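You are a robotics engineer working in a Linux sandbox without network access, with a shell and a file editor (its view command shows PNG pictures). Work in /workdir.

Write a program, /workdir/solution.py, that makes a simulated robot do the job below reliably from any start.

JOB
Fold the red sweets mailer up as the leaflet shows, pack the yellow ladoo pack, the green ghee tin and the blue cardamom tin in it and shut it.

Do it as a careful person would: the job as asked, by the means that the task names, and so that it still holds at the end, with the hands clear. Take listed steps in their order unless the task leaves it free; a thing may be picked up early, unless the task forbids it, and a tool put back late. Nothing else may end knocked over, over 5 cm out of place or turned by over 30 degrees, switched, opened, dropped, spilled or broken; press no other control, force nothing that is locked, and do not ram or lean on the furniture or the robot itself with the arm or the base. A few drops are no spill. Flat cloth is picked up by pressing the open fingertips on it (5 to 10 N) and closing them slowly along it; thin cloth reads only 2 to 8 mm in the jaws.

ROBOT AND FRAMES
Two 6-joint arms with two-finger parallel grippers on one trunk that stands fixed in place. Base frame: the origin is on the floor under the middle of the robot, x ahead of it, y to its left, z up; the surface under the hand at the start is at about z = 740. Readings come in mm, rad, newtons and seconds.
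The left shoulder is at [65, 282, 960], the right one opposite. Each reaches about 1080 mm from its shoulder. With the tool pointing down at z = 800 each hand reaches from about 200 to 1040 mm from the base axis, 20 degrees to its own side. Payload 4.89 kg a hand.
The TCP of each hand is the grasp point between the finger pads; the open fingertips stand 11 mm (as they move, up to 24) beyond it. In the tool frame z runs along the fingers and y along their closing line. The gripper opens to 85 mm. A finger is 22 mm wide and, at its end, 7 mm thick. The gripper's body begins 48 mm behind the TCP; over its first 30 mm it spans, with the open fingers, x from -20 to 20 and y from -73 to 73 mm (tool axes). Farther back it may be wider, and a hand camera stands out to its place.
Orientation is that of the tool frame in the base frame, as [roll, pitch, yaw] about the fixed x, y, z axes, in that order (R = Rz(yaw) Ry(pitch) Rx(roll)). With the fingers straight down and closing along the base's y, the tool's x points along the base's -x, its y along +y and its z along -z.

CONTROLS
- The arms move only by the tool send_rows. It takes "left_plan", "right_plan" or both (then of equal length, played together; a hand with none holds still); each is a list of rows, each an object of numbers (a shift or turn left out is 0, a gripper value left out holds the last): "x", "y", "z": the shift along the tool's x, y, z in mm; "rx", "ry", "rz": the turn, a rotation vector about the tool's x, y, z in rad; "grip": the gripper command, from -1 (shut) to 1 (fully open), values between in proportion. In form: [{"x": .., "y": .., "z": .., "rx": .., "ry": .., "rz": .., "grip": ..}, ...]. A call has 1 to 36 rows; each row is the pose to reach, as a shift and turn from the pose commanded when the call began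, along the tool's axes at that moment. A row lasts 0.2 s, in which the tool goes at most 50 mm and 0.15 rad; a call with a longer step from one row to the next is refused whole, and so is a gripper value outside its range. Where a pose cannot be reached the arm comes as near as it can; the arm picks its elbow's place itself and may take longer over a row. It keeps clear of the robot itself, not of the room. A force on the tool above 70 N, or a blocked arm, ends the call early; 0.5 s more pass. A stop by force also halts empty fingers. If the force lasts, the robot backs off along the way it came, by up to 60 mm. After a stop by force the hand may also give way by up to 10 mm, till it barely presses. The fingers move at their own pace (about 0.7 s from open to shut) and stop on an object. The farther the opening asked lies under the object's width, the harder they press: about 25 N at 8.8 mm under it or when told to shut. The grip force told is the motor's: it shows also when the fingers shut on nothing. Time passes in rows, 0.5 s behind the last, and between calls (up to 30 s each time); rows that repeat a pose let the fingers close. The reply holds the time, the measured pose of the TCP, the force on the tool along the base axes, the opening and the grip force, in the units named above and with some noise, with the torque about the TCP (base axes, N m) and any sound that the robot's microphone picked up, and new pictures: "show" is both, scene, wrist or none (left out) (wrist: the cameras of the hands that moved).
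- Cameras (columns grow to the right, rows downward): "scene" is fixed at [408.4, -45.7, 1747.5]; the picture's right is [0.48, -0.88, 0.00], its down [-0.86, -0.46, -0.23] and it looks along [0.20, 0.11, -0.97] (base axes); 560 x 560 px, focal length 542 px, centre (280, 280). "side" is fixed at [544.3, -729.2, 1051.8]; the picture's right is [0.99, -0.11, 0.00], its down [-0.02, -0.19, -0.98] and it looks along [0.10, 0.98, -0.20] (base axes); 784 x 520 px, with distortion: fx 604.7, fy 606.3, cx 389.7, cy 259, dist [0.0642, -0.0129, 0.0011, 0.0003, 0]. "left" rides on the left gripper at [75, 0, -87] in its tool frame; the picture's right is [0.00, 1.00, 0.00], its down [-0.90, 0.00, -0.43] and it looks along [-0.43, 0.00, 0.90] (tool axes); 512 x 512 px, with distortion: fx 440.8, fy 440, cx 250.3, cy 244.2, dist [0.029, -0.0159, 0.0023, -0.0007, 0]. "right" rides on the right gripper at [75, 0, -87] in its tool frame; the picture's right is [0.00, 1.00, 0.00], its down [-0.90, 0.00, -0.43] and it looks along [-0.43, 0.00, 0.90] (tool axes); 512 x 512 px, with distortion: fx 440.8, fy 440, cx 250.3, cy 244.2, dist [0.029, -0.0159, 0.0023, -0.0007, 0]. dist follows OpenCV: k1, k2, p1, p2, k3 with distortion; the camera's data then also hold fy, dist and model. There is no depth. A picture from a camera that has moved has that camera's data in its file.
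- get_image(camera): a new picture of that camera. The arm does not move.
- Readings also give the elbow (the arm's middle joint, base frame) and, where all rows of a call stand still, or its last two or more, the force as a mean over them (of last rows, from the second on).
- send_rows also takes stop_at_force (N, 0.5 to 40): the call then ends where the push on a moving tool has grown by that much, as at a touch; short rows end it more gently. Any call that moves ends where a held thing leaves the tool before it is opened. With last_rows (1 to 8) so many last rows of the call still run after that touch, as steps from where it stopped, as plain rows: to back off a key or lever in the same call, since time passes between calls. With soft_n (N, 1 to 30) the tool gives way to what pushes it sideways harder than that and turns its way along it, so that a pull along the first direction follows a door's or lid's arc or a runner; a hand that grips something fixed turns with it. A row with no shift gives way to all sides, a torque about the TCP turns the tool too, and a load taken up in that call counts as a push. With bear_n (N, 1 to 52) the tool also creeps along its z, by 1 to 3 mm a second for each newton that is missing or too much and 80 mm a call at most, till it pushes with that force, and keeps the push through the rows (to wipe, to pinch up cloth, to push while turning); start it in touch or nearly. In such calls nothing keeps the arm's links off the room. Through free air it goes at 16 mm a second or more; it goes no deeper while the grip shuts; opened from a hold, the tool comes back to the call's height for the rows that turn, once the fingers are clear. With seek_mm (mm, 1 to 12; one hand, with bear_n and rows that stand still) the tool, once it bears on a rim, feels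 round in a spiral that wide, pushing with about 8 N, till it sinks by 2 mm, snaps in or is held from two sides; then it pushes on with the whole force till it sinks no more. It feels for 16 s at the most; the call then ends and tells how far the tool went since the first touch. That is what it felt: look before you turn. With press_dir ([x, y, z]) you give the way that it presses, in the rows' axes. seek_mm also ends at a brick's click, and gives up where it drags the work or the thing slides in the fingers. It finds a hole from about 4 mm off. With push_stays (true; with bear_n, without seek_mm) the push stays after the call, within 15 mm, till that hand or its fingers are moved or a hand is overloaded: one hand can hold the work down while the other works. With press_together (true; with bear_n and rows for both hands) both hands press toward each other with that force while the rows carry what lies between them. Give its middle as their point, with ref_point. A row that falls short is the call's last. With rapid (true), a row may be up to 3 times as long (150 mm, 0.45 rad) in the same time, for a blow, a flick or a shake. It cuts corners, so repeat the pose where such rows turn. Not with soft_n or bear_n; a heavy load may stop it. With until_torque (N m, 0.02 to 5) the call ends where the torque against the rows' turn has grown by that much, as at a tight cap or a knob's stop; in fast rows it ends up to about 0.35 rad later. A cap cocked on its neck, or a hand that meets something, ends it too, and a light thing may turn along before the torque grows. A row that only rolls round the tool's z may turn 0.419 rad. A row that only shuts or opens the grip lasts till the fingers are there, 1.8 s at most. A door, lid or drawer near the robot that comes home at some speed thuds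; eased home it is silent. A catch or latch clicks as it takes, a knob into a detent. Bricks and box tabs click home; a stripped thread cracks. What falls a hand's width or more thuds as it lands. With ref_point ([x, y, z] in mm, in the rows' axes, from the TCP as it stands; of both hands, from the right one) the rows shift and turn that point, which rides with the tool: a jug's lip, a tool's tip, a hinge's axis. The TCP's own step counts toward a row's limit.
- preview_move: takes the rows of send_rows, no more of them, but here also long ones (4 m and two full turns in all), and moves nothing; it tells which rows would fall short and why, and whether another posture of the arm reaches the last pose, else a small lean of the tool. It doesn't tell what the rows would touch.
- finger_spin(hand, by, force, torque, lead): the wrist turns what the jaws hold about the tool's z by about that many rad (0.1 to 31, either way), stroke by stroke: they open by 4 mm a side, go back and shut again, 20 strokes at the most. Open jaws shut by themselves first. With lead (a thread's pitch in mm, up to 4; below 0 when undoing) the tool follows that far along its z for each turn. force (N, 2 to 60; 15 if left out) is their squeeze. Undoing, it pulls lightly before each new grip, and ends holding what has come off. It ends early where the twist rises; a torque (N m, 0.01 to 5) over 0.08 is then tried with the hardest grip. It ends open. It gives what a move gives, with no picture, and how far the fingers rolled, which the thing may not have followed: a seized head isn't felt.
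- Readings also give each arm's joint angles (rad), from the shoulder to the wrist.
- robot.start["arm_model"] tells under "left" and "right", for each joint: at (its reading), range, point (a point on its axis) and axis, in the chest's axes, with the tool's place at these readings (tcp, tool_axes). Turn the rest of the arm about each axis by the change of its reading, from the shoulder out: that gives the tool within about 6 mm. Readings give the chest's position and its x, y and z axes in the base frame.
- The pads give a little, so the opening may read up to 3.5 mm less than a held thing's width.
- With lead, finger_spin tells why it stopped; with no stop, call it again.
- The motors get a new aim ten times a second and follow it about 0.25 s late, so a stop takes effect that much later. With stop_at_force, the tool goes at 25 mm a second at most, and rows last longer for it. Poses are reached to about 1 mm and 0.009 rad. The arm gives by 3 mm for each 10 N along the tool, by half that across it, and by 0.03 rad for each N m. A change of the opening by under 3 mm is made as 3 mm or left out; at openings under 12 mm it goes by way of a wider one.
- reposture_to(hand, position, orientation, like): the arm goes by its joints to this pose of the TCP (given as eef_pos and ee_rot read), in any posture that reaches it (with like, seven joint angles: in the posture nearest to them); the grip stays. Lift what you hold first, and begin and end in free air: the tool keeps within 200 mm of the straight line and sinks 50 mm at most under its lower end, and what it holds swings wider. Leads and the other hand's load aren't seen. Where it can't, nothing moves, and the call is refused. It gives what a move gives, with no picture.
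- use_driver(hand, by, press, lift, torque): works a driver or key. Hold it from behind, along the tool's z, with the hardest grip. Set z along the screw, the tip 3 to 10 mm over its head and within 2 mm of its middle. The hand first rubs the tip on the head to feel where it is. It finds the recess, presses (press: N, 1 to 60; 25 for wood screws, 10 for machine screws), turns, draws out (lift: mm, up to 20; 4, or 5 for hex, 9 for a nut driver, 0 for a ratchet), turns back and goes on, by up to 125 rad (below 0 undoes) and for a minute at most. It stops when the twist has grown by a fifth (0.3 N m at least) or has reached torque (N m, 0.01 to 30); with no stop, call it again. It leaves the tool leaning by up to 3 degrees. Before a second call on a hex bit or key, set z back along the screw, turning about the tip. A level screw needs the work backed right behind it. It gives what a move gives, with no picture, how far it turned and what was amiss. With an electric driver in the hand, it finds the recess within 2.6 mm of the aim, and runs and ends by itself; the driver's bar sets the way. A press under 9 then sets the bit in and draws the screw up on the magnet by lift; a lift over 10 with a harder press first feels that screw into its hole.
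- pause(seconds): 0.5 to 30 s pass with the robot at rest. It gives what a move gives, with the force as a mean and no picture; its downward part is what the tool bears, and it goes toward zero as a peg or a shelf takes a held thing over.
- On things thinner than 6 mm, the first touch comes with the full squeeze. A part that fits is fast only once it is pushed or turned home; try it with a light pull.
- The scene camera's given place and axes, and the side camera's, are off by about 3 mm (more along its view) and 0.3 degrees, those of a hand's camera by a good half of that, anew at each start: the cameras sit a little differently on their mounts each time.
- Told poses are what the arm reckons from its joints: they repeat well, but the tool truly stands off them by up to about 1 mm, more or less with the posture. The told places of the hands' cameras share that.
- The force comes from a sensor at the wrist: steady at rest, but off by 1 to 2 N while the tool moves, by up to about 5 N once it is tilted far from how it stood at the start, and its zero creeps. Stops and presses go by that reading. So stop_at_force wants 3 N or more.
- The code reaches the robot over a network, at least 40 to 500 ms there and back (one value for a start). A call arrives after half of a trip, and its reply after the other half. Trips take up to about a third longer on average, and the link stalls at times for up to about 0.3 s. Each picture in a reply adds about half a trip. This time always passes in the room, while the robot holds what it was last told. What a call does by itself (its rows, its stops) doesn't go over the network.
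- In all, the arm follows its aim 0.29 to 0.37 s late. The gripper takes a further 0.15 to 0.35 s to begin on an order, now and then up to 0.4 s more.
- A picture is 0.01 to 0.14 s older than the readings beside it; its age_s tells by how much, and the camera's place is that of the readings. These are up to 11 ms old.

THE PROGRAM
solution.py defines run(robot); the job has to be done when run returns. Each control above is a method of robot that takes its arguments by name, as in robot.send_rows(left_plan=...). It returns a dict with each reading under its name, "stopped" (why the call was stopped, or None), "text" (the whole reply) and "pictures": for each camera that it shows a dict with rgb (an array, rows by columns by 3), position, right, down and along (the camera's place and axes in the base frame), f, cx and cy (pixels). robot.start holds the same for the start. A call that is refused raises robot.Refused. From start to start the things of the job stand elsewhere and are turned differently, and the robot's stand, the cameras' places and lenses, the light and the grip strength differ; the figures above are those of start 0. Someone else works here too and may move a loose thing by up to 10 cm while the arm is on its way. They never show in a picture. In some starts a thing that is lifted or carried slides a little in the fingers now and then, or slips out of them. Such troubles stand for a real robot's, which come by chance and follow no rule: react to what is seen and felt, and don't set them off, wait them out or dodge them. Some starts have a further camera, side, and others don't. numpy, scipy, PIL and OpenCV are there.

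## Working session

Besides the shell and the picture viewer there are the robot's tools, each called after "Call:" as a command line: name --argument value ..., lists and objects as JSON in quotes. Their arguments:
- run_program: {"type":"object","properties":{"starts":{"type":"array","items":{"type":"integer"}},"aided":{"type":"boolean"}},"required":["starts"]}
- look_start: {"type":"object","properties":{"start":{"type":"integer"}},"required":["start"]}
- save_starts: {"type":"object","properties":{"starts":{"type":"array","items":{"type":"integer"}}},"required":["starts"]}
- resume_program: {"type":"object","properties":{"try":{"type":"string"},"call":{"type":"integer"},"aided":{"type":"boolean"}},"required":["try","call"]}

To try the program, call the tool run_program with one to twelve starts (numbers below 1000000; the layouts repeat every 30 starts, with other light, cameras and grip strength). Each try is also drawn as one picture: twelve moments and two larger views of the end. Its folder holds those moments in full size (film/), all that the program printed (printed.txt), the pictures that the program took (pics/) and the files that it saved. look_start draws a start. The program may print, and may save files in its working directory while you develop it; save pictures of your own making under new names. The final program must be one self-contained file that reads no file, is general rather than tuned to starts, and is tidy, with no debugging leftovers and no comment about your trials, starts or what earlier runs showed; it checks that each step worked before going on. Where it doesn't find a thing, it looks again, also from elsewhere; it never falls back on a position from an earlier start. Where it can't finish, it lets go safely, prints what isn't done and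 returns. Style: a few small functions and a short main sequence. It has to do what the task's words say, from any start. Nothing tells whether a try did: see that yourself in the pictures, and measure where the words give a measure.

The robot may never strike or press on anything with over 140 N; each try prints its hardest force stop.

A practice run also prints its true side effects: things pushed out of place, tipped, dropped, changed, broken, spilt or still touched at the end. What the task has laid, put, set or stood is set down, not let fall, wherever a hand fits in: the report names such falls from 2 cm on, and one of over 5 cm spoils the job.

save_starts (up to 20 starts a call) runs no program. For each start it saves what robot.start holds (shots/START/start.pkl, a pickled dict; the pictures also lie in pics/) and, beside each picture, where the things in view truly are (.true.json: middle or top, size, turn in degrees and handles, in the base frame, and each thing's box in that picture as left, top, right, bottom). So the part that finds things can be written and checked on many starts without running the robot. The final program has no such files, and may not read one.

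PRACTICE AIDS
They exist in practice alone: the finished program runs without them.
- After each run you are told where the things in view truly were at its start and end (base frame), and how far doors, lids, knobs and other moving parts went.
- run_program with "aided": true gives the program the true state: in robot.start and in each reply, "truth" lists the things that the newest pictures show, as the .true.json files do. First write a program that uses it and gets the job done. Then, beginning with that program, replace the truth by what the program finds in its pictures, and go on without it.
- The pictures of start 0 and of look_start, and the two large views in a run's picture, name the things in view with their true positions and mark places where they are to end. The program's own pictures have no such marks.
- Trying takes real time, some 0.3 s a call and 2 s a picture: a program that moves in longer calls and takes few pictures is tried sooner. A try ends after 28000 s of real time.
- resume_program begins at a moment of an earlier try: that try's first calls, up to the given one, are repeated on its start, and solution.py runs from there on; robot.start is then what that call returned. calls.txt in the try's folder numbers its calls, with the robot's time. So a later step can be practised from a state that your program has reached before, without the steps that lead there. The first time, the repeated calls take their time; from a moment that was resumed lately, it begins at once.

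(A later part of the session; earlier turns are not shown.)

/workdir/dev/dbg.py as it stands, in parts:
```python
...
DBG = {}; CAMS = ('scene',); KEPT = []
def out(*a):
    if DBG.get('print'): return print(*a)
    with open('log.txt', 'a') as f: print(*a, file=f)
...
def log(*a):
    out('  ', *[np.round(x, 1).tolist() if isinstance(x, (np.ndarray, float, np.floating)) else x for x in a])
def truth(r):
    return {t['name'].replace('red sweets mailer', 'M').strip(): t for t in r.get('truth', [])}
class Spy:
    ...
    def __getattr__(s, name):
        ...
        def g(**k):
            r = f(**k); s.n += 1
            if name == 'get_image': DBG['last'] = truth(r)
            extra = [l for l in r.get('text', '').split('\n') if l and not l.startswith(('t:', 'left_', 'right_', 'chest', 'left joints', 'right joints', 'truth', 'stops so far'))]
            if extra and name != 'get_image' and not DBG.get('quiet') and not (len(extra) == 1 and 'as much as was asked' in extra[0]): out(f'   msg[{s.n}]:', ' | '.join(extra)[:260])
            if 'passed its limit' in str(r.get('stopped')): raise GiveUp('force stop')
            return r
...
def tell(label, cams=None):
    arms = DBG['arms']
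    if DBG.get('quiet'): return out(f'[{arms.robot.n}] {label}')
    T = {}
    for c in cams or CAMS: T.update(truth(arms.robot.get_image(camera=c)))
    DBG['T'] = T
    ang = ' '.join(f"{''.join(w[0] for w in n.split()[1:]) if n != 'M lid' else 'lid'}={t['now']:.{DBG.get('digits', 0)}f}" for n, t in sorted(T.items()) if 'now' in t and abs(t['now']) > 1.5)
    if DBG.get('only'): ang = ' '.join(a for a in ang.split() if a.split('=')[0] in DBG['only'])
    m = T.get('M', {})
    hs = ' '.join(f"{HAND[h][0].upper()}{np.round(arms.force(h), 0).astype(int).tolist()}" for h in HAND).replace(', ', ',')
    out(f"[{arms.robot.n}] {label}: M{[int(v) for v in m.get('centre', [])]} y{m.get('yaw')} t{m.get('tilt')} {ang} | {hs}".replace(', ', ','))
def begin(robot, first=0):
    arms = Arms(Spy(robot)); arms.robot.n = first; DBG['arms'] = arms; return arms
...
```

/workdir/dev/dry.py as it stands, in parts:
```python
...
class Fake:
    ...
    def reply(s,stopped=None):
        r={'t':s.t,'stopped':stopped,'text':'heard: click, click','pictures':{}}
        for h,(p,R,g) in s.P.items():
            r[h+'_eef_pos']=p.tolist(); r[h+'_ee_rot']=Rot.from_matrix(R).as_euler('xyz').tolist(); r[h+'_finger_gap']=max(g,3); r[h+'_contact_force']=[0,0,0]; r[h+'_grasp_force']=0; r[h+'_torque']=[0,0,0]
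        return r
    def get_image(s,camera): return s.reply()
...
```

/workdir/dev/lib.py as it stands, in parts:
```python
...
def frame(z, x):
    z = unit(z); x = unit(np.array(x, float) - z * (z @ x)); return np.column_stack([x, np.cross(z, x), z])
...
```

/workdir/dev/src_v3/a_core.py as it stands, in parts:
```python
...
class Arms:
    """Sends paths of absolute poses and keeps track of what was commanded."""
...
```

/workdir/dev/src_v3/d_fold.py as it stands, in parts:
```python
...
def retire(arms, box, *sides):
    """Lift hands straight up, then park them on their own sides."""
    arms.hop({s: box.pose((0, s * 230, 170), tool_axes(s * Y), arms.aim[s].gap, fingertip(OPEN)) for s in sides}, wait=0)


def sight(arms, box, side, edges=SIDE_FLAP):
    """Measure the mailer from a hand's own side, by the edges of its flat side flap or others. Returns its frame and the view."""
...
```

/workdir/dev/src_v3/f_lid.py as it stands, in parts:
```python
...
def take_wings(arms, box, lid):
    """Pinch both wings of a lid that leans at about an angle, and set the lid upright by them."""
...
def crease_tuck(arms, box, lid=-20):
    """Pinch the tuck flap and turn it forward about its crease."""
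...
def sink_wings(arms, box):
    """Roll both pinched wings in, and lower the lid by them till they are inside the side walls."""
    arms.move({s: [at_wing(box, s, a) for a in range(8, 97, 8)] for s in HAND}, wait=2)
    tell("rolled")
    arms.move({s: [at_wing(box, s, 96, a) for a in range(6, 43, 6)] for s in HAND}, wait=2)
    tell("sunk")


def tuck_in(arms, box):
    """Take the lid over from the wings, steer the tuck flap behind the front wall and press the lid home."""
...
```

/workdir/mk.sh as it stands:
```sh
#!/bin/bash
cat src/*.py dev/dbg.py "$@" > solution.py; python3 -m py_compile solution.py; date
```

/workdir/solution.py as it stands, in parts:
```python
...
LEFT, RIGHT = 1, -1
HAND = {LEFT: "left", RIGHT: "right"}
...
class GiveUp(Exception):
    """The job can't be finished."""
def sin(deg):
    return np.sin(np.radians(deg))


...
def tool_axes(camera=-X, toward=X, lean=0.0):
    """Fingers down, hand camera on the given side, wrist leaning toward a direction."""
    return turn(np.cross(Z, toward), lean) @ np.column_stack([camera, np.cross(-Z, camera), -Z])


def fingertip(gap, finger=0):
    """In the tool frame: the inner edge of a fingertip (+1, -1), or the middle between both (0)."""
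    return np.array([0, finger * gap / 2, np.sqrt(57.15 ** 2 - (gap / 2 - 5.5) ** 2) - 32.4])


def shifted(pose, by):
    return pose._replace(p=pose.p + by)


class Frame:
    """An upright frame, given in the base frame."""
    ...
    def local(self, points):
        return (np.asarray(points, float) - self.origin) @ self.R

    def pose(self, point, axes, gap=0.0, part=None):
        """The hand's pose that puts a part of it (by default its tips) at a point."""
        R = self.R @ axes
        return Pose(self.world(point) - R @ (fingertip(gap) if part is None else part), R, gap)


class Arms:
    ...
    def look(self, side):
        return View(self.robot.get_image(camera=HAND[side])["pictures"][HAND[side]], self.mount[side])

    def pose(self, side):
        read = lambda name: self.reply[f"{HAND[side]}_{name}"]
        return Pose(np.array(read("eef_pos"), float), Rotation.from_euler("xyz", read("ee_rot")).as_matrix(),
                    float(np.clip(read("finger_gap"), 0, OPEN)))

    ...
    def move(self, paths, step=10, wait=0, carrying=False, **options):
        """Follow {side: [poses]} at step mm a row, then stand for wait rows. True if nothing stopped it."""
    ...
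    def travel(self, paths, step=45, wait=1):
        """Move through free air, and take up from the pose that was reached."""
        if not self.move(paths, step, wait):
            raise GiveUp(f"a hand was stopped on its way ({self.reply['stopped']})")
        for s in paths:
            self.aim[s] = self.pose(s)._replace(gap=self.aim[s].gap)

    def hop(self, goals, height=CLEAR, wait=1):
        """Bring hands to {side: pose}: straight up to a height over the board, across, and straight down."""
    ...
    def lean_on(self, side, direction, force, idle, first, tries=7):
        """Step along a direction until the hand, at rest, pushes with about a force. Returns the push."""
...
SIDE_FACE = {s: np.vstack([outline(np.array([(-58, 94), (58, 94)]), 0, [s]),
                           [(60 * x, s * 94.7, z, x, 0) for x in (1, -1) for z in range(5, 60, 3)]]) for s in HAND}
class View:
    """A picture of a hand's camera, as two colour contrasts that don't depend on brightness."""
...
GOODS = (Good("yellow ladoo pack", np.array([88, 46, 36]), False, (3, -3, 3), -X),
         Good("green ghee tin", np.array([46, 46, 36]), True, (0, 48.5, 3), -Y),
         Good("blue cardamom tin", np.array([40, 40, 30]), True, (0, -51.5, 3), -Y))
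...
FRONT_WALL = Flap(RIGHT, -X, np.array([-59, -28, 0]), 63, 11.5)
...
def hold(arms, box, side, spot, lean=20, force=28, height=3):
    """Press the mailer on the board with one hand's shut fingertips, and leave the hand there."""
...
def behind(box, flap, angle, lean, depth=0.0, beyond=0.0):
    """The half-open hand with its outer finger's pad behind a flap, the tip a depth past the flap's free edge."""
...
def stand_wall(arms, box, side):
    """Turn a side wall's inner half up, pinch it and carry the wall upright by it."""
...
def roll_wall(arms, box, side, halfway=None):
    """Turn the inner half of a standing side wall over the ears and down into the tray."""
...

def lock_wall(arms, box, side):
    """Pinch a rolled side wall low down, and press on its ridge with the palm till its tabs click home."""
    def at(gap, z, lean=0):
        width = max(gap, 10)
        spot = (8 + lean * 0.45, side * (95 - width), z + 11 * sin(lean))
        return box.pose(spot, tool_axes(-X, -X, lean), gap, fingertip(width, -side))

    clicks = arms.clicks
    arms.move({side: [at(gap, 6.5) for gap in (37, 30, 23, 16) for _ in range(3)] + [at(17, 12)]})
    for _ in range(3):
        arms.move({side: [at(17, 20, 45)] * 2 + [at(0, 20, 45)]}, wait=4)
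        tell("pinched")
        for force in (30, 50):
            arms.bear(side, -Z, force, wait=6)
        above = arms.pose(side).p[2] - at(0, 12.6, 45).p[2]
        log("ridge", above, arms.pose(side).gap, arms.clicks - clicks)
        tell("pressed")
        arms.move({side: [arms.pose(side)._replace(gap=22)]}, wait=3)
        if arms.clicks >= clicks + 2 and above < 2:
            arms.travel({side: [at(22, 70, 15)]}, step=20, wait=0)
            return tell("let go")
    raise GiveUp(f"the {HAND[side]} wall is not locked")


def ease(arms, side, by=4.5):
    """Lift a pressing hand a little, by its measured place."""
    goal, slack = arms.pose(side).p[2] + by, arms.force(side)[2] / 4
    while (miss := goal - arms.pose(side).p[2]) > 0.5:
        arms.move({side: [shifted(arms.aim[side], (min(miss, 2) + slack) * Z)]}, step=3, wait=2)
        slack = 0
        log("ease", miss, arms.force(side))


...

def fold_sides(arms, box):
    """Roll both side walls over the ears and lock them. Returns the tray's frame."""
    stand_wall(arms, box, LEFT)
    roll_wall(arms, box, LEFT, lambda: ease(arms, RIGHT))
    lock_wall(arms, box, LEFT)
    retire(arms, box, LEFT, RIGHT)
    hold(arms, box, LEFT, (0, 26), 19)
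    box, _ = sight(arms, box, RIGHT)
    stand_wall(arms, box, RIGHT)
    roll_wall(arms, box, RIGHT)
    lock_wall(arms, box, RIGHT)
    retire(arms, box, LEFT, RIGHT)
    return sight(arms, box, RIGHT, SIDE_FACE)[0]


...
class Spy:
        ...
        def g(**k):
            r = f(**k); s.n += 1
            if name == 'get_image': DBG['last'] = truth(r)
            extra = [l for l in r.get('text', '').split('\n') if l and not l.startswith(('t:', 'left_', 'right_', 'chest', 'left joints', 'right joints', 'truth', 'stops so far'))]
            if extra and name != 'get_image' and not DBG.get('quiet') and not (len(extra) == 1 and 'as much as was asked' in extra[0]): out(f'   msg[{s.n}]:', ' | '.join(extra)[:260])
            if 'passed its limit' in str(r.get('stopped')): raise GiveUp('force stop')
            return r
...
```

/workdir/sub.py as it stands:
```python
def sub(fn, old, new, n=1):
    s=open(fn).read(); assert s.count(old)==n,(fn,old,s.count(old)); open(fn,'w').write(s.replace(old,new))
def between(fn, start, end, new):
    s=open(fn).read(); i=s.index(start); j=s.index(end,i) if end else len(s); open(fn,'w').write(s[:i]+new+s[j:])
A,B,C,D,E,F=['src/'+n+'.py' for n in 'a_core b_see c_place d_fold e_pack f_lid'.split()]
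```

```bash
cd /workdir && cat > dev/goods.py <<'EOF'
import pickle,sys,numpy as np
sys.path.insert(0,'/workdir')
import solution as S
for d in sys.argv[1:]:
    print(d)
    for k in pickle.load(open(d+'/kept.pkl','rb'))[-9:]:
        T=k['truth'] or {}
        if 'M' in T and not isinstance(k['what'],str):
            b=S.Frame((*T['M']['centre'][:2],752),T['M']['yaw']+90)
            print(' ',k['n'],b.origin[:2],b.yaw,*[(g.name.split()[1],np.round(b.local(T[g.name]['centre'])).astype(int).tolist(),T[g.name].get('tilt')) for g in S.GOODS if g.name in T and abs(b.local(T[g.name]['centre'])[1])<90])
EOF
python3 -m dev.goods runs/052_start0 runs/052_start7; grep -n -i "click" runs/052_start21/calls.txt | head -5; sed -n '258,273p' runs/052_start21/calls.txt | cut -c1-200; grep -E "pinched|ridge|pressed|click" runs/052_start{0,7}/log.txt | grep -B1 -A1 ridge | cut -c6-170
```

```text
runs/052_start0
  301 [608. 224.] 8.0 ('ladoo', [3, -2, 21], 0)
  321 [608. 224.] 8.0 ('ladoo', [3, -2, 21], 0) ('ghee', [-1, 49, 21], 0)
  341 [608. 224.] 8.0 ('ladoo', [3, -2, 21], 0) ('ghee', [-1, 49, 21], 0) ('cardamom', [0, -49, 18], 0)
  345 [608. 224.] 8.0 ('ladoo', [3, -2, 21], 0) ('ghee', [-1, 49, 21], 0) ('cardamom', [0, -49, 18], 0)
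  355 [556. 121.] 0.0 ('ladoo', [9, 8, 21], 0) ('ghee', [1, 53, 21], 0) ('cardamom', [13, -43, 18], 0)
  367 [571. 119.] 0.0 ('ladoo', [4, 9, 21], 0) ('ghee', [-6, 54, 21], 0) ('cardamom', [9, -42, 18], 0)
runs/052_start7
  341 [521. 256.] 3.0 ('ladoo', [3, -3, 21], 0) ('ghee', [0, 49, 21], 0)
  361 [521. 256.] 3.0 ('ladoo', [3, -3, 21], 0) ('ghee', [0, 49, 21], 0) ('cardamom', [-1, -50, 18], 0)
  365 [521. 256.] 3.0 ('ladoo', [3, -3, 21], 0) ('ghee', [0, 49, 21], 0) ('cardamom', [-1, -50, 18], 0)
  375 [554. 120.] 0.0 ('ladoo', [0, 12, 21], 0) ('ghee', [-1, 58, 21], 0) ('cardamom', [-4, -44, 18], 0)
  387 [572. 119.] 0.0 ('ladoo', [-6, 12, 21], 0) ('ghee', [-8, 58, 21], 0) ('cardamom', [-9, -44, 18], 0)
258 514.5 s get_image
259 517.7 s send_rows
260 520.1 s send_rows
261 520.5 s get_image
262 522.4 s send_rows
263 523.8 s send_rows
264 526.2 s send_rows
265 526.6 s get_image
266 529.0 s send_rows
267 531.4 s send_rows
268 531.9 s get_image
269 534.5 s send_rows
270 536.8 s send_rows
271 537.2 s get_image
272 540.1 s send_rows
273 540.4 s get_image
052_start0/log.txt:   msg[218]: heard: click, click
052_start0/log.txt:   ridge 2.6 10.1 2
052_start0/log.txt:[219] pressed: M[607,224,753] y-82.0 t0 lbe=90 lfe=90 liw=97 low=90 lwt=83 rbe=88 rfe=93 | L[-1,3,45] R[-1,1,4]
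052_start0/log.txt:[222] pinched: M[607,224,754] y-82.0 t0 lbe=90 lfe=90 liw=87 low=90 lwt=94 rbe=87 rfe=93 | L[-5,2,35] R[-1,-1,3]
052_start0/log.txt:   ridge -1.7 10.1 2
052_start0/log.txt:[225] pressed: M[608,224,754] y-82.0 t0 lbe=90 lfe=90 liw=86 low=90 lwt=95 rbe=87 rfe=94 | L[1,4,46] R[-1,0,4]

052_start0/log.txt:   msg[266]: heard: click, click
052_start0/log.txt:   ridge 3.3 9.7 2
052_start0/log.txt:[268] pressed: M[608,223,753] y-82.0 t0 fw=91 lbe=90 lfe=90 liw=86 low=90 lwt=93 rbe=90 rfe=90 riw=89 row=90 rwt=91 | L[0,2,26] R[-2,-5,46]
052_start0/log.txt:[271] pinched: M[608,223,753] y-82.0 t0 fw=91 lbe=90 lfe=90 liw=86 low=90 lwt=93 rbe=90 rfe=90 riw=86 row=90 rwt=95 | L[0,2,27] R[-7,-4,35]
052_start0/log.txt:   ridge -0.3 9.7 2
052_start0/log.txt:[274] pressed: M[608,223,753] y-82.0 t0 fw=91 lbe=90 lfe=90 liw=86 low=90 lwt=93 rbe=90 rfe=90 riw=86 row=90 rwt=95 | L[0,2,27] R[-9,-6,46]

052_start7/log.txt:   msg[215]: heard: click, click
052_start7/log.txt:   ridge 4.9 9.4 2
052_start7/log.txt:[216] pressed: M[519,255,753] y-87.0 t0 lbe=90 lfe=90 liw=86 low=90 lwt=95 rbe=91 rfe=99 | L[0,-2,44] R[0,1,3]
052_start7/log.txt:[219] pinched: M[523,257,754] y-86.0 t0 lbe=90 lfe=90 liw=86 low=90 lwt=95 rbe=82 rfe=95 | L[-1,-3,28] R[1,1,4]
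052_start7/log.txt:   ridge -2.1 9.4 2
052_start7/log.txt:[222] pressed: M[520,257,754] y-86.0 t1 lbe=90 lfe=90 liw=86 low=90 lwt=95 rbe=75 rfe=91 | L[-6,-2,38] R[1,1,3]

052_start7/log.txt:   msg[263]: heard: click, click
052_start7/log.txt:   ridge 4.3 9.4 2
052_start7/log.txt:[264] pressed: M[522,256,753] y-87.0 t0 fw=91 lbe=90 lfe=90 liw=86 low=90 lwt=93 rbe=90 rfe=90 riw=93 row=90 rwt=88 | L[3,0,26] R[-4,-4,45]
052_start7/log.txt:[267] pinched: M[522,256,753] y-87.0 t0 fw=91 lbe=90 lfe=90 liw=86 low=90 lwt=93 rbe=90 rfe=90 riw=86 row=90 rwt=95 | L[2,0,27] R[-11,-3,35]
052_start7/log.txt:   ridge -1.4 9.4 2
052_start7/log.txt:[270] pressed: M[522,256,753] y-87.0 t0 fw=91 lbe=90 lfe=90 liw=86 low=90 lwt=93 rbe=90 rfe=90 riw=86 row=90 rwt=95 | L[3,0,28] R[-13,-2,47]
```

```bash
cd /workdir
cat dev/dry.py
```

```text
"""fast dry run: python3 -m dev.dry bx by dx dy yaw ...  (board centre, box offset, yaw)"""
import sys, pickle, numpy as np
from scipy.spatial.transform import Rotation as Rot
import solution as S
START=pickle.load(open('/workdir/shots/0/start.pkl','rb'))
def nrm(v): return v/np.linalg.norm(v,axis=-1,keepdims=True)
def geom(s,p,R,gap):
    z=R[:,:,2]; W=p-242*z; base=np.array([60,420*s,960.]); d=W-base; r=np.hypot(d[:,0],d[:,1])
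    phi=np.arctan2(d[:,1],d[:,0])+s*np.arcsin(np.clip(112/r,-1,1))
    n=np.stack([-np.sin(phi),np.cos(phi),0*phi],1); u=np.stack([np.cos(phi),np.sin(phi),0*phi],1)
    a5=nrm(np.cross(z,n)); c4=W-100*a5; e=c4-base; a=(e*u).sum(1); b=e[:,2]; D=np.hypot(a,b)
    q3=np.arccos(np.clip((D*D-425**2-392**2)/(2*425*392),-1,1)); q2=np.arctan2(a,b)-np.arctan2(392*np.sin(q3),425+392*np.cos(q3))
    q4=np.degrees(q2+q3-np.arctan2((a5*u).sum(1),a5[:,2]))+90; q5=np.degrees(np.arccos((n*z).sum(1)))
    x=R[:,:,0]; q6=np.degrees(np.unwrap(np.arctan2((np.cross(-a5,x)*z).sum(1),(-a5*x).sum(1))))
    m={'far':817-D,'q2':np.degrees(q2)+95,'q3':164-np.degrees(q3),'q4':np.minimum(q4+66,273-q4),'q5':np.minimum(q5,180-q5)-10,'q6':175-abs(q6),'r':r-130}
    lat=n*s; sh=base-138*lat; el=base+425*(u*np.sin(q2)[:,None]+[0,0,1]*np.cos(q2)[:,None])+7*lat; c3=c4+127*lat
    out=[]
    def cap(nm,A,B,rr,k):
        for t in np.linspace(0,1,k): out.append((nm,A+(B-A)*t+0*p,rr))
    T=lambda x,y,zz:p+R[:,:,0]*x+R[:,:,1]*np.reshape(y,(-1,1))+z*np.reshape(zz,(-1,1))
    cap('base',base-[0,0,160],base,65,4); cap('shoulder',base,sh,60,4); cap('upper',sh,el-130*lat,56,14); cap('elbow',el-130*lat,el,58,4); cap('fore',el,c3,42,12)
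    cap('w1',c3,c4,42,4); cap('w2',c4+(c4-W)*0.15,W,42,4); cap('w3',W-15*z,p-110*z,42,5); cap('cam',T(45,0,-120),T(84,0,-100),20,3); cap('box',T(-42,0,-110),T(-42,0,-95),20,2)
    wide=gap>40
    for y in (1,-1):
        cap('link',T(0,y*np.where(wide,55,45),-70),T(0,y*np.where(wide,55,12),-25),20,3); cap('tip',T(0,y*(gap/2+3),-20),T(0,y*(gap/2+3),np.where(wide,5,14)),11,3)
    return m,np.array([o[0] for o in out]),np.stack([o[1] for o in out],1),np.array([o[2] for o in out])
class Fake:
    Refused=Exception
    def __init__(s):
        s.start=START
        s.P={h:(np.array(s.start[h+'_eef_pos']),Rot.from_euler('xyz',s.start[h+'_ee_rot']).as_matrix(),85.) for h in ('left','right')}
        s.t=0; s.rows=[]; s.calls=0
    def reply(s,stopped=None):
        r={'t':s.t,'stopped':stopped,'text':'heard: click, click','pictures':{}}
        for h,(p,R,g) in s.P.items():
            r[h+'_eef_pos']=p.tolist(); r[h+'_ee_rot']=Rot.from_matrix(R).as_euler('xyz').tolist(); r[h+'_finger_gap']=max(g,3); r[h+'_contact_force']=[0,0,0]; r[h+'_grasp_force']=0; r[h+'_torque']=[0,0,0]
        return r
    def get_image(s,camera): return s.reply()
    def send_rows(s,left_plan=None,right_plan=None,**k):
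        pl={h:p for h,p in (('left',left_plan),('right',right_plan)) if p}; P0=dict(s.P); n=len(next(iter(pl.values())))
        f=sys._getframe(); who=[]
        while f:
            if f.f_code.co_filename.endswith('solution.py') and f.f_code.co_name not in('move','travel','hop','touch','bear','g','lean_on','run'): who.append(f.f_code.co_name)
            f=f.f_back
        key='>'.join(who[::-1])
        if 'stop_at_force' in k: n=max(1,n//2)
        for i in range(n):
            for h,p in pl.items():
                r=p[i]; p0,R0,_=P0[h]
                new=(p0+R0@[r['x'],r['y'],r['z']],R0@Rot.from_rotvec([r['rx'],r['ry'],r['rz']]).as_matrix(),(r['grip']+1)*42.5)
                assert np.linalg.norm(new[0]-s.P[h][0])<50.01 and np.trace(new[1]@s.P[h][1].T)>1+2*np.cos(0.1501)
                s.P[h]=new
            s.rows.append((key,dict(s.P)))
        s.t+=0.2*n+0.8; s.calls+=1
        return s.reply('force' if 'stop_at_force' in k else None)
def judge(rows,board,lim=20):
    keys=np.array([r[0] for r in rows]); G={}; res={}
    def note(kind,v,what=None,limit=lim):
        for k in dict.fromkeys(keys):
            i=np.flatnonzero(keys==k); j=i[v[i].argmin()]
            if v[j]<limit: res.setdefault(str(k),[]).append(f"{kind}={v[j]:.0f}"+(f"({what(j)})" if what else ''))
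    for h,s in (('left',1),('right',-1)):
        G[h]=m,N,C,r=geom(s,*[np.array([x[1][h][k] for x in rows]) for k in range(3)])
        for k,v in m.items(): note(h[0].upper()+k,v,limit=lim if k in('far','r') else 5)
        a=np.isin(N,('base','shoulder','upper')); b=~a&~np.isin(N,('elbow','fore'))
        d=np.linalg.norm(C[:,a,None]-C[:,None,b],axis=3)-r[a][:,None]-r[b]
        note(h[0].upper()+'self',d.min((1,2)),lambda j:N[b][d[j].min(0).argmin()],5)
        b=~np.isin(N,('base','shoulder')); c=C[:,b]
        for nm,d in (('plate',np.hypot(np.maximum(0,c[...,0]-205),np.maximum(0,c[...,2]-800))-r[b]),('pole',np.hypot(c[...,0]-60,c[...,1])-r[b]-20),
                     ('leaflet',(board[0]+262+0.577*(np.minimum(c[...,2],1060)-740)-c[...,0])*0.866-r[b]+np.maximum(0,c[...,2]-1060)),('table',np.where(np.isin(N[b],('tip','link')),99,c[...,2]-752-r[b]))):
            note(h[0].upper()+nm,d.min(1),lambda j:N[b][d[j].argmin()],10 if nm=='table' else lim)
    (_,N,A,r),(_,_,B,_)=G['left'],G['right']; k=~np.isin(N,('base','shoulder')); N=N[k]; r=r[k]
    d=np.linalg.norm(A[:,k,None].astype('f4')-B[:,None,k].astype('f4'),axis=3)-r[:,None]-r
    note('arms',d.min((1,2)),lambda j:'/'.join(N[list(np.unravel_index(d[j].argmin(),d[j].shape))]),30)
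    return res
def dry(bx,by,dx,dy,yaw,fn=None,show=True):
    f=Fake(); S.DBG.update(quiet=True,box=S.Frame((bx+dx,by+dy,752),yaw)); S.log=lambda *a:None; S.tell=lambda *a,**k:None
    S.Arms.lean_on=lambda self,side,direction,force,idle,first,**k:(self.move({side:[S.shifted(self.aim[side],first*direction)]},wait=8),force)[1]
    (fn or S.run)(f); res=judge(f.rows,(bx,by))
    if show:
        print('board',bx,by,'box',bx+dx,by+dy,yaw,'time %.0f'%f.t,'calls',f.calls)
        for k,v in res.items(): print('    ',k,' '.join(v))
    return res
if __name__=='__main__':
    a=list(map(float,sys.argv[1:]))
    for i in range(0,len(a),5): dry(*a[i:i+5])
```

```bash
cd /workdir && cat > dev/dry7.py <<'EOF'
import sys; sys.path.insert(0,'/workdir')
import numpy as np, solution as S
from dev import dry
class V: pass
S.Arms.look=lambda *a:V(); S.keep=S.compare=S.dump=S.out=lambda *a:None
def go(x,y,yaw,bx):
    box=S.Frame((x,y,752),yaw); S.fit_mailer=lambda *a,**k:box
    def fn(robot):
        arms=S.begin(robot); S.retire(arms,box,1,-1); S.crease_tuck(arms,box); S.sight(arms,box,1); S.take_wings(arms,box,-18); S.sink_wings(arms,box); S.tuck_in(arms,box); S.retire(arms,box,1,-1)
    res=dry.dry(bx,0,x-bx,y,yaw,fn,show=False)
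    bad={}
    for k,v in res.items():
        for e in v:
            n,val=e.split('='); val=float(val.split('(')[0])
            if not(n=='arms' and val>=17) and val<bad.get(n,(99,))[0]: bad[n]=(val,k.split('>')[-1][:6])
    return ' '.join(f'{n}={v:.0f}:{k}' for n,(v,k) in bad.items()) or 'ok'
for y in (120,180,230,280):
    for yaw in (0,10,20):
        print(y,yaw,' | '.join(f'{x}: '+go(x,y,yaw,max(524,x-40)) for x in (520,560,600,640)))
EOF
python3 -m dev.dry7
```

```text
120 0 520: Lplate=18:sink_w | 560: ok | 600: ok | 640: Lfar=16:crease
120 10 520: ok | 560: ok | 600: ok | 640: ok
120 20 520: Lq3=4:tuck_i | 560: ok | 600: ok | 640: Rfar=18:tuck_i
180 0 520: Lq3=2:tuck_i Lq4=-7:leave_ Lself=-26:leave_ Lplate=16:leave_ | 560: ok | 600: ok | 640: Rfar=3:tuck_i
180 10 520: Lq3=0:tuck_i Lq4=1:tuck_i Lself=-17:tuck_i | 560: ok | 600: Rfar=19:tuck_i | 640: Rfar=-9:tuck_i
180 20 520: Lq3=-0:tuck_i Lself=-2:tuck_i | 560: ok | 600: Rfar=9:tuck_i | 640: Rfar=-19:tuck_i
230 0 520: Lq3=-1:tuck_i Lq4=-16:leave_ Lself=-50:leave_ Lplate=15:leave_ Rpole=11:leave_ | 560: Lq4=1:leave_ Lself=-0:leave_ Rpole=19:leave_ | 600: Rfar=-1:tuck_i | 640: Rfar=-29:tuck_i
230 10 520: Lq3=-3:tuck_i Lq4=-15:leave_ Lself=-53:tuck_i Lplate=17:leave_ | 560: Lq3=4:tuck_i Lq4=1:tuck_i Lself=-2:tuck_i Rfar=12:tuck_i | 600: Rfar=-14:tuck_i | 640: Rfar=-42:tuck_i
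230 20 520: Lq3=-4:tuck_i Lq4=-2:tuck_i Lself=-44:tuck_i | 560: Lq3=3:tuck_i Rfar=1:tuck_i | 600: Rfar=-25:tuck_i | 640: Rfar=-52:tuck_i
280 0 520: Lq3=-2:leave_ Lq4=-19:leave_ Lself=-57:leave_ Lplate=15:leave_ Rpole=-5:leave_ arms=11:leave_ Rfar=15:tuck_i | 560: Lq3=5:leave_ Lq4=0:leave_ Lself=-6:leave_ Rfar=-10:tuck_i Rpole=3:leave_ | 600: Rfar=-36:tuck_i Rpole=17:leave_ | 640: Rfar=-62:tuck_i
280 10 520: Lq3=-5:tuck_i Lq4=-30:leave_ Lself=-70:leave_ Lplate=15:leave_ Rfar=1:tuck_i Rpole=8:leave_ | 560: Lq3=2:tuck_i Lq4=-7:leave_ Lself=-26:leave_ Rfar=-23:tuck_i | 600: Rfar=-49:tuck_i | 640: Rfar=-76:tuck_i
280 20 520: Lq3=-7:tuck_i Lq4=-20:tuck_i Lself=-69:tuck_i Lplate=20:leave_ Rfar=-11:tuck_i arms=-10:tuck_i | 560: Lq3=1:tuck_i Lq4=-1:leave_ Lself=-20:tuck_i Rfar=-35:tuck_i | 600: Rfar=-61:tuck_i | 640: Rfar=-87:tuck_i
```

```bash
cd /workdir && python3 - <<'EOF'
from sub import *
# clicks in every reply
sub(A,'''        return View(self.robot.get_image(camera=HAND[side])["pictures"][HAND[side]], self.mount[side])
''','''        reply = self.robot.get_image(camera=HAND[side])
        self.clicks += reply["text"].count("click")
        return View(reply["pictures"][HAND[side]], self.mount[side])
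''')
sub('dev/dbg.py',"            if name == 'get_image': DBG['last'] = truth(r)\n","            if name == 'get_image': DBG['last'] = truth(r)\n            if name == 'get_image' and 'click' in r.get('text', '') and k['camera'] == 'scene': DBG['arms'].clicks += r['text'].count('click'); out('   clicks in picture')\n")
sub('dev/dbg.py',"    hs = ' '.join(","""    if m:
        b = Frame((*m['centre'][:2], 752), m['yaw'] + 90)
        inside = [(g.name.split()[1][0], np.round(b.local(T[g.name]['centre'])[:2]).astype(int).tolist()) for g in GOODS if g.name in T]
        inside = ''.join(f'{n}{p}' for n, p in inside if abs(p[1]) < 90 and abs(p[0]) < 60)
        if inside: ang = ' '.join(a for a in ang.split() if a.split('=')[0] in ('lid', 'tf', 'llw', 'rlw')) + ' ' + inside
    hs = ' '.join(""")
open('dev/dbg.py','a').write('''def ckpt(name, arms, board, box):
    out('CKPT', name, arms.robot.n, repr(dict(t=arms.reply['t'], mount={s: np.round(m, 2).tolist() for s, m in arms.mount.items()}, **{k: (np.round(f.origin, 1).tolist(), round(float(f.yaw), 2)) for k, f in (('board', board), ('box', box)) if f})))
def restore(robot, n, state):
    arms = begin(robot, n); arms.mount = {s: np.array(m) for s, m in state['mount'].items()}
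    return arms, Frame(*state['board']), Frame(*state['box'])
''')
# lock
between(D,'def lock_wall','def ease','''def lock_wall(arms, box, side, clicks):
    """Pinch a rolled side wall low down, and press on its ridge with the palm till so many clicks have been heard."""
    def at(gap, z, lean=0):
        width = max(gap, 10)
        spot = (8 + lean * 0.45, side * (95 - width), z + 11 * sin(lean))
        return box.pose(spot, tool_axes(-X, -X, lean), gap, fingertip(width, -side))

    arms.move({side: [at(gap, 6.5) for gap in (37, 30, 23, 16) for _ in range(3)] + [at(17, 12)]})
    for _ in range(3):
        arms.move({side: [at(17, 20, 45)] * 2 + [at(0, 20, 45)]}, wait=4)
        tell("pinched")
        idle, depth, push = arms.force(side)[2], 0, 0
        while push < (46 if arms.clicks >= clicks else 57) and depth < 44:
            depth += np.clip((52 - push) / 4, 2, 10)
            arms.move({side: [at(0, 20 - depth, 45)]}, step=3, wait=2)
            push = arms.force(side)[2] - idle
            log("ridge", depth, push, arms.pose(side).p[2] - at(0, 0, 45).p[2], arms.clicks - clicks)
        tell("pressed")
        arms.move({side: [at(0, 14, 45), at(22, 14, 45)]}, wait=3)
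        if arms.clicks >= clicks:
            arms.travel({side: [at(22, 70, 15)]}, step=20, wait=0)
            return tell("let go")
    raise GiveUp(f"the {HAND[side]} wall is not locked")


''')
between(D,'def fold_sides',None,'''def fold_side(arms, box, side, halfway=None):
    clicks = arms.clicks
    stand_wall(arms, box, side)
    roll_wall(arms, box, side, halfway)
    lock_wall(arms, box, side, clicks + 2)
    retire(arms, box, LEFT, RIGHT)


def fold_sides(arms, box):
    """Roll both side walls over the ears and lock them. Returns the tray's frame."""
    fold_side(arms, box, LEFT, lambda: ease(arms, RIGHT))
    hold(arms, box, LEFT, (0, 26), 19)
    box, _ = sight(arms, box, RIGHT)
    fold_side(arms, box, RIGHT)
    return sight(arms, box, LEFT, SIDE_FACE)[0]
''')
EOF
cat > mkres.py <<'EOF'
"""mkres.py RUN CKPT main.py : build solution.py to resume at a checkpoint"""
import sys,subprocess
run,name,main=sys.argv[1:4]
l=[x for x in open(f'runs/{run}/log.txt') if x.startswith(f'CKPT {name} ')][-1].split(' ',3)
open('dev/_res.py','w').write(f'RESUME = ({name!r}, {l[2]}, {l[3].strip()})\n')
subprocess.run(['./mk.sh',main,'dev/_res.py']); print('resume',run,'call',l[2],l[3][:12])
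EOF
cat > dev/e6.py <<'EOF'


def run(robot):
    arms, board, box = restore(robot, *RESUME[1:])
    try:
        flap, side = FRONT_WALL, RIGHT
        for force, push in ((28, 11.5), (44, 17)):
            hold(arms, box, LEFT, (35, 14), 28, force)
            box, _ = sight(arms, box, RIGHT)
            inward = -box.R @ flap.out
            arms.hop({side: shifted(behind(box, flap, 0, 8, beyond=4), 3 * Z)}, wait=3)
            idle = arms.force(side)
            down = arms.lean_on(side, -Z, 1.8, idle, first=3.5)
            got = arms.lean_on(side, inward, push + 1, idle, first=push / 2)
            offset = arms.aim[side].p - behind(box, flap, 0, 8).p
            log('try', force, push, down, got, box.R.T @ offset, arms.pose(side).gap); tell('pushed')
            for a in (2, 4, 7, 10, 14, 20, 28):
                arms.move({side: [shifted(behind(box, flap, a, 8, beyond=-a * push / 250), offset)]}, step=6, wait=2)
                tell(f'a{a} {np.round(box.R.T @ (arms.force(side) - idle), 1)} z{arms.pose(side).p[2] - behind(box, flap, 0, 8).p[2]:.1f}')
            arms.travel({side: [shifted(arms.aim[side], -20 * inward)]}, wait=0)
            tell('off')
            if DBG['T']['M front wall']['now'] > 3: break
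    except GiveUp as why:
        print("not done:", why); tell('gave up')
EOF
for s in 3 11; do grep -E "^[0-9]+ (47.9|64.9) s" runs/052_start$s/calls.txt; tail -1 runs/052_start$s/log.txt; done; sed -n '20,30p' runs/052_start3/calls.txt
```

```text
24 47.9 s send_rows
mounts {1: [-0.09, 2.35, -2.72, -0.06, 0.48, -0.68], -1: [-1.96, 0.27, -2.55, 1.81, -1.47, 0.7]}
42 64.9 s send_rows
mounts {1: [0.81, 0.39, 0.51, 0.08, 0.51, -0.18], -1: [-0.42, 1.38, -2.49, -0.02, -0.56, 0.07]}
20 37.9 s get_image
21 42.3 s send_rows
22 42.7 s get_image
23 43.4 s get_image
24 47.9 s send_rows
25 48.4 s get_image
26 49.0 s get_image
27 53.0 s send_rows
28 54.9 s send_rows
29 57.1 s send_rows
30 58.9 s send_rows
```

```bash
cd /workdir && echo "CKPT square 26 dict(t=0,mount={1: [-0.09, 2.35, -2.72, -0.06, 0.48, -0.68], -1: [-1.96, 0.27, -2.55, 1.81, -1.47, 0.7]},board=([524,150,752],0),box=([461.3,229.9,752],-0.65))" >> runs/052_start3/log.txt; python3 mkres.py 052_start3 square dev/e6.py
```

```text
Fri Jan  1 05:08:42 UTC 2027
resume 052_start3 call 26 dict(t=0,mou
```

Call:
resume_program --try "052_start3" --call 26 --aided true

```text
start 3: the program ran to its end; ended at 99 s after 33 calls; force stops 0; side effects: mailer is still touched; picture: runs/053_start3/film.png
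truly, at the start (base frame, mm): red sweets mailer middle [445.0, 250.0, 753.0], turned -107.0 degrees; yellow ladoo pack middle [559.0, -184.0, 770.0], turned -87.0 degrees; red sweets mailer inside top [449.0, 249.0, 755.0], turned -107.0 degrees; green ghee tin middle [590.0, -48.0, 770.0], turned -143.0 degrees; blue cardamom tin middle [351.0, -177.0, 767.0], turned -26.0 degrees; red sweets mailer back wall middle [532.0, 223.0, 753.0], turned to -0.0 degrees (shut 90.0, open 0.0); red sweets mailer left back ear middle [564.0, 335.0, 753.0], turned to 0.0 degrees (shut 90.0, open 0.0); red sweets mailer lid middle [617.0, 198.0, 753.0], turned to 0.0 degrees (shut 90.0, open 0.0); red sweets mailer left lid wing middle [648.0, 298.0, 753.0], turned to 0.0 degrees (shut 90.0, open 0.0); red sweets mailer left outer wall middle [482.0, 370.0, 753.0], turned to 0.0 degrees (shut 90.0, open 0.0); pale packing board middle [524.0, 150.0, 746.0], turned -90.0 degrees; red sweets mailer left wall top middle [492.0, 403.0, 753.0], turned to -0.0 degrees (shut 90.0, open 0.0); red sweets mailer right back ear middle [496.0, 113.0, 753.0], turned to 0.0 degrees (shut 90.0, open 0.0); red sweets mailer right lid wing middle [586.0, 97.0, 753.0], turned to 0.0 degrees (shut 90.0, open 0.0); red sweets mailer tuck flap middle [698.0, 173.0, 753.0], turned to 0.0 degrees (shut 90.0, open 0.0); red sweets mailer left inner wall middle [502.0, 436.0, 753.0], turned to -0.0 degrees (shut 90.0, open 0.0)
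truly, at the end (base frame, mm): red sweets mailer middle [463.0, 231.0, 753.0], turned -90.0 degrees; yellow ladoo pack middle [559.0, -184.0, 770.0], turned -87.0 degrees; red sweets mailer inside top [467.0, 231.0, 755.0], turned -90.0 degrees; green ghee tin middle [590.0, -48.0, 770.0], turned -143.0 degrees; blue cardamom tin middle [351.0, -177.0, 767.0], turned -26.0 degrees; red sweets mailer front wall middle [373.0, 231.0, 758.0], turned to 8.7 degrees (shut 90.0, open 0.0); red sweets mailer back wall middle [554.0, 231.0, 753.0], turned to 0.0 degrees (shut 90.0, open 0.0); red sweets mailer right front ear middle [375.0, 115.0, 758.0], turned to 0.0 degrees (shut 90.0, open 0.0); red sweets mailer left outer wall middle [463.0, 356.0, 754.0], turned to 0.0 degrees (shut 90.0, open 0.0); red sweets mailer left back ear middle [552.0, 347.0, 754.0], turned to 0.0 degrees (shut 90.0, open 0.0); pale packing board middle [524.0, 150.0, 746.0], turned -90.0 degrees; red sweets mailer left wall top middle [463.0, 391.0, 754.0], turned to 0.0 degrees (shut 90.0, open 0.0); red sweets mailer lid middle [643.0, 231.0, 753.0], turned to -0.0 degrees (shut 90.0, open 0.0); red sweets mailer left front ear middle [374.0, 347.0, 758.0], turned to 0.0 degrees (shut 90.0, open 0.0); red sweets mailer right back ear middle [553.0, 115.0, 753.0], turned to 0.0 degrees (shut 90.0, open 0.0); red sweets mailer right outer wall middle [463.0, 106.0, 753.0], turned to 0.0 degrees (shut 90.0, open 0.0)
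truly, parts that move: red sweets mailer back wall turns from 90 (shut) to 0 (open) degrees: -0 at the start, -0 to -0 on the way, 0 at the end; red sweets mailer left back ear turns from 90 (shut) to 0 (open) degrees: 0 at the start, 0 to 0 on the way, 0 at the end; red sweets mailer lid turns from 90 (shut) to 0 (open) degrees: 0 at the start, 0 to 0 on the way, -0 at the end; red sweets mailer left lid wing turns from 90 (shut) to 0 (open) degrees: 0 at the start, 0 to 0 on the way, 0 at the end; red sweets mailer left outer wall turns from 90 (shut) to 0 (open) degrees: 0 at the start, 0 to 0 on the way, 0 at the end; red sweets mailer left wall top turns from 90 (shut) to 0 (open) degrees: -0 at the start, -0 to -0 on the way, 0 at the end; red sweets mailer right back ear turns from 90 (shut) to 0 (open) degrees: 0 at the start, 0 to 0 on the way, 0 at the end; red sweets mailer right lid wing turns from 90 (shut) to 0 (open) degrees: 0 at the start, 0 to 0 on the way, 0 at the end
```

```bash
cd /workdir && cut -c1-150 runs/053*/log.txt
```

```text
   fit 100.0 [41.9, 35.1]
   [33] Frame((461.3,230.2,752),-0.71) error 0.3 -0.8 0.3
   try 28 11.5 1.0 11.2 [7.6, -0.6, -0.2] 45.9
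[43] pushed: M[462,231,753] y-90.0 t0  | L[0,2,27] R[-11,-1,1]
[45] a2 [-10.7  -1.3  -0.6] z0.8: M[463,231,753] y-90.0 t0  | L[0,2,27] R[-10,-1,-1]
[47] a4 [-10.2  -1.6  -0.9] z2.1: M[463,231,753] y-90.0 t0 fw=2 | L[0,2,27] R[-10,-1,-1]
[49] a7 [-11.8  -2.4  -0.8] z5.3: M[463,231,753] y-90.0 t0 fw=5 | L[1,2,27] R[-11,-2,-1]
[51] a10 [-11.7  -2.7  -0.9] z8.6: M[463,231,753] y-90.0 t0 fw=8 | L[1,2,27] R[-11,-2,-1]
[53] a14 [-11.2  -0.9  -1.7] z13.2: M[463,231,753] y-90.0 t0 fw=12 | L[1,1,27] R[-11,-1,-2]
[55] a20 [-10.6  -2.9  -1.1] z19.1: M[463,231,753] y-90.0 t0 fw=18 | L[2,2,27] R[-10,-3,-1]
[57] a28 [-11.1  -3.5   0.8] z28.3: M[463,231,753] y-90.0 t0 fw=27 | L[2,2,27] R[-11,-3,1]
[59] off: M[463,231,753] y-90.0 t0 fw=9 | L[1,1,27] R[1,0,0]
```

```bash
cd /workdir && grep -h "covered" runs/052_start{0,7}/log.txt | tr '\n' ' '; echo; for s in 0 7 21 28; do grep -E "\] (50|on ear|drawn|tilted|70|low):" runs/052_start$s/log.txt | cut -c1-140 | head -6; echo; done
```

```text
   covered 21.1    covered 0.0    covered 47.2    covered 9.4    covered 0.0    covered 47.2 
[77] 50: M[606,223,753] y-82.0 t0 fw=84 rfe=37 | L[1,1,28] R[-2,-3,-1]
[114] 50: M[605,223,753] y-82.0 t0 fw=83 lfe=40 rbe=90 rfe=97 | L[-1,1,0] R[-3,-1,28]
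[164] tilted: M[605,223,753] y-80.0 t0 bw=91 fw=62 lbe=89 lfe=95 lid=-48 | L[-4,2,21] R[-2,0,3]
[171] on ear: M[604,223,754] y-80.0 t0 bw=92 lbe=88 lfe=95 rbe=90 rfe=97 | L[-1,0,0] R[-1,0,-1]
[174] drawn: M[605,223,754] y-80.0 t0 bw=92 lbe=89 lfe=95 rbe=90 rfe=97 | L[-1,0,0] R[-2,1,8]
[205] 70: M[605,223,753] y-80.0 t0 lbe=90 lfe=95 liw=45 low=90 lwt=21 rbe=91 rfe=97 | L[0,1,3] R[-2,-1,26]

[77] 50: M[514,256,753] y-86.0 t0 fw=88 rfe=33 | L[1,1,28] R[-1,-1,-1]
[114] 50: M[513,256,753] y-86.0 t0 fw=88 lfe=34 rbe=92 rfe=100 | L[-1,3,-2] R[-1,0,27]
[163] tilted: M[514,255,753] y-85.0 t0 bw=91 fw=64 lbe=89 lfe=100 lid=-48 | L[-3,3,23] R[-1,1,2]
[170] on ear: M[513,255,753] y-85.0 t0 bw=91 lbe=89 lfe=100 rbe=91 rfe=100 | L[2,0,0] R[0,0,0]
[173] drawn: M[513,255,753] y-85.0 t0 bw=92 lbe=89 lfe=100 rbe=92 rfe=100 | L[1,1,-1] R[-2,1,8]
[202] 70: M[513,255,753] y-85.0 t0 lbe=90 lfe=100 liw=38 low=90 lwt=27 rbe=94 rfe=102 | L[2,2,1] R[0,1,25]

[119] 50: M[596,206,753] y-82.0 t0 fw=88 rfe=35 | L[1,1,29] R[-2,-2,-1]
[156] 50: M[596,206,753] y-82.0 t0 fw=88 lfe=34 rbe=92 rfe=99 | L[-1,2,0] R[-2,-1,28]
[206] tilted: M[595,206,754] y-81.0 t0 bw=91 fw=63 lbe=90 lfe=98 lid=-48 | L[-4,5,24] R[-2,-2,1]
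[213] on ear: M[594,206,754] y-81.0 t0 bw=91 lbe=89 lfe=98 rbe=92 rfe=99 | L[0,0,2] R[0,0,0]
[216] drawn: M[594,206,753] y-81.0 t0 bw=91 lbe=89 lfe=98 rbe=93 rfe=100 | L[0,0,1] R[-2,0,8]
[246] 70: M[595,206,753] y-81.0 t0 lbe=90 lfe=98 liw=44 low=90 lwt=22 rbe=94 rfe=101 | L[0,1,2] R[-2,1,25]

[107] 50: M[516,230,753] y-86.0 t0 fw=83 rfe=40 | L[1,3,29] R[-1,0,-1]
[144] 50: M[516,230,753] y-86.0 t0 fw=85 lfe=36 rbe=91 rfe=96 | L[-2,1,0] R[-2,0,28]
[196] tilted: M[514,230,753] y-86.0 t0 bw=90 fw=62 lbe=89 lfe=96 lid=-46 | L[-4,6,25] R[-1,1,3]
[203] on ear: M[514,229,754] y-86.0 t0 bw=90 lbe=89 lfe=96 rbe=91 rfe=97 | L[0,1,2] R[-1,0,0]
[206] drawn: M[514,229,753] y-86.0 t0 bw=90 lbe=89 lfe=96 rbe=92 rfe=96 | L[0,1,1] R[-2,2,8]
[239] 70: M[514,230,753] y-86.0 t0 lbe=90 lfe=96 liw=47 low=90 lwt=19 rbe=93 rfe=96 | L[0,2,4] R[0,2,26]
```

```bash
cd /workdir && cat runs/052_start*/log.txt | grep "^   fit" | sort -k2 -n | head -12 | tr '\n' ';'; cat runs/052_start*/log.txt | grep -E "^   (blank|board|good|room|corner)" | cut -c1-50 | tr -s ' ' | tr '\n' ';' | cut -c1-2500; grep -h "==" runs/052_start{0,7}/log.txt | tr '\n' ' '
```

```text
   fit 76.3 [261.8, 281.2];   fit 76.5 [298.3, 278.7];   fit 77.3 [293.7, 271.3];   fit 79.1 [323.0, 218.0];   fit 79.4 [287.5, 203.5];   fit 80.0 [276.3, 299.7];   fit 81.3 [301.6, 271.4];   fit 81.6 [306.5, 301.5];   fit 93.2 [232.9, 221.1];   fit 93.5 [424.6, 320.4];   fit 94.0 [228.7, 228.3];   fit 94.3 [230.0, 229.0]; board 76.80000305175781; blank 79.5; room 31.3; room -56.7; good 11.8 [699.1, 12.4, 770.0] 0.0; room 23.6; corner [1, 1, 0] 0.9 7.9; blank 75.19999694824219; good 16.7 [767.7, -109.4, 770.0] 0.0; good 12.2 [805.3, 2.5, 770.0] 0.0; good 5.6 [579.9, -134.0, 767.0] 0.0; board 64.4000015258789; blank 84.5; room 1.6; room -58.9;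 good 11.7 [605.3, -97.6, 770.0] 0.0; room 108.3; corner [1, 1, 0] -0.9 5.5; blank 86.0; board 71.0; blank 71.5; room -50.2; good 25.8 [740.2, -28.8, 770.0] 0.0; room -2.6; good 20.7 [546.6, -74.3, 770.0] 0.0; room -82.7; good 17.9 [590.7, 15.8, 771.8] 2.1; corner [1, 1, 0] 54.3 7.5; blank 74.19999694824219; corner [-1, 1, 0] 13.2 7.5; blank 78.5; board 70.5; blank 85.4000015258789; room -3.0; good 23.4 [689.3, -27.1, 770.0] 0.0; good 25.0 [689.0, -26.9, 770.0] 0.0; room -78.2; good 23.7 [521.1, -37.2, 770.0] 0.0; room 96.1; corner [1, 1, 0] -0.3 2.8; blank 83.0; board 62.099998474121094; blank 78.4000015258789; room 54.0; room 3.7; room 89.5; corner [1, 1, 0] -16.9 -0.0; blank 74.0999984741211; board 72.19999694824219; blank 69.9000015258789; room -8.7; good 23.1 [443.3, -60.8, 770.0] 0.0; room 81.5; room 42.3; corner [-1, 1, 0] 16.7 2.8; blank 79.30000305175781; good 11.4 [412.5, -55.3, 770.0] 0.0; good 13.2 [442.1, -162.6, 761.6] 17.2; good 13.8 [441.9, -163.0, 761.9] 16.6; good 13.5 [440.5, -106.1, 770.0] 0.0; good 5.3 [704.9, -26.7, 767.0] 0.0;
== square 66.8 == ends 294.1 == sides 463.2 == packed 503.4 == packed 542.5 == packed 580.0 == square 89.8 == ends 376.5 == sides 589.0 == packed 638.9 == packed 745.8 == packed 792.5 
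```

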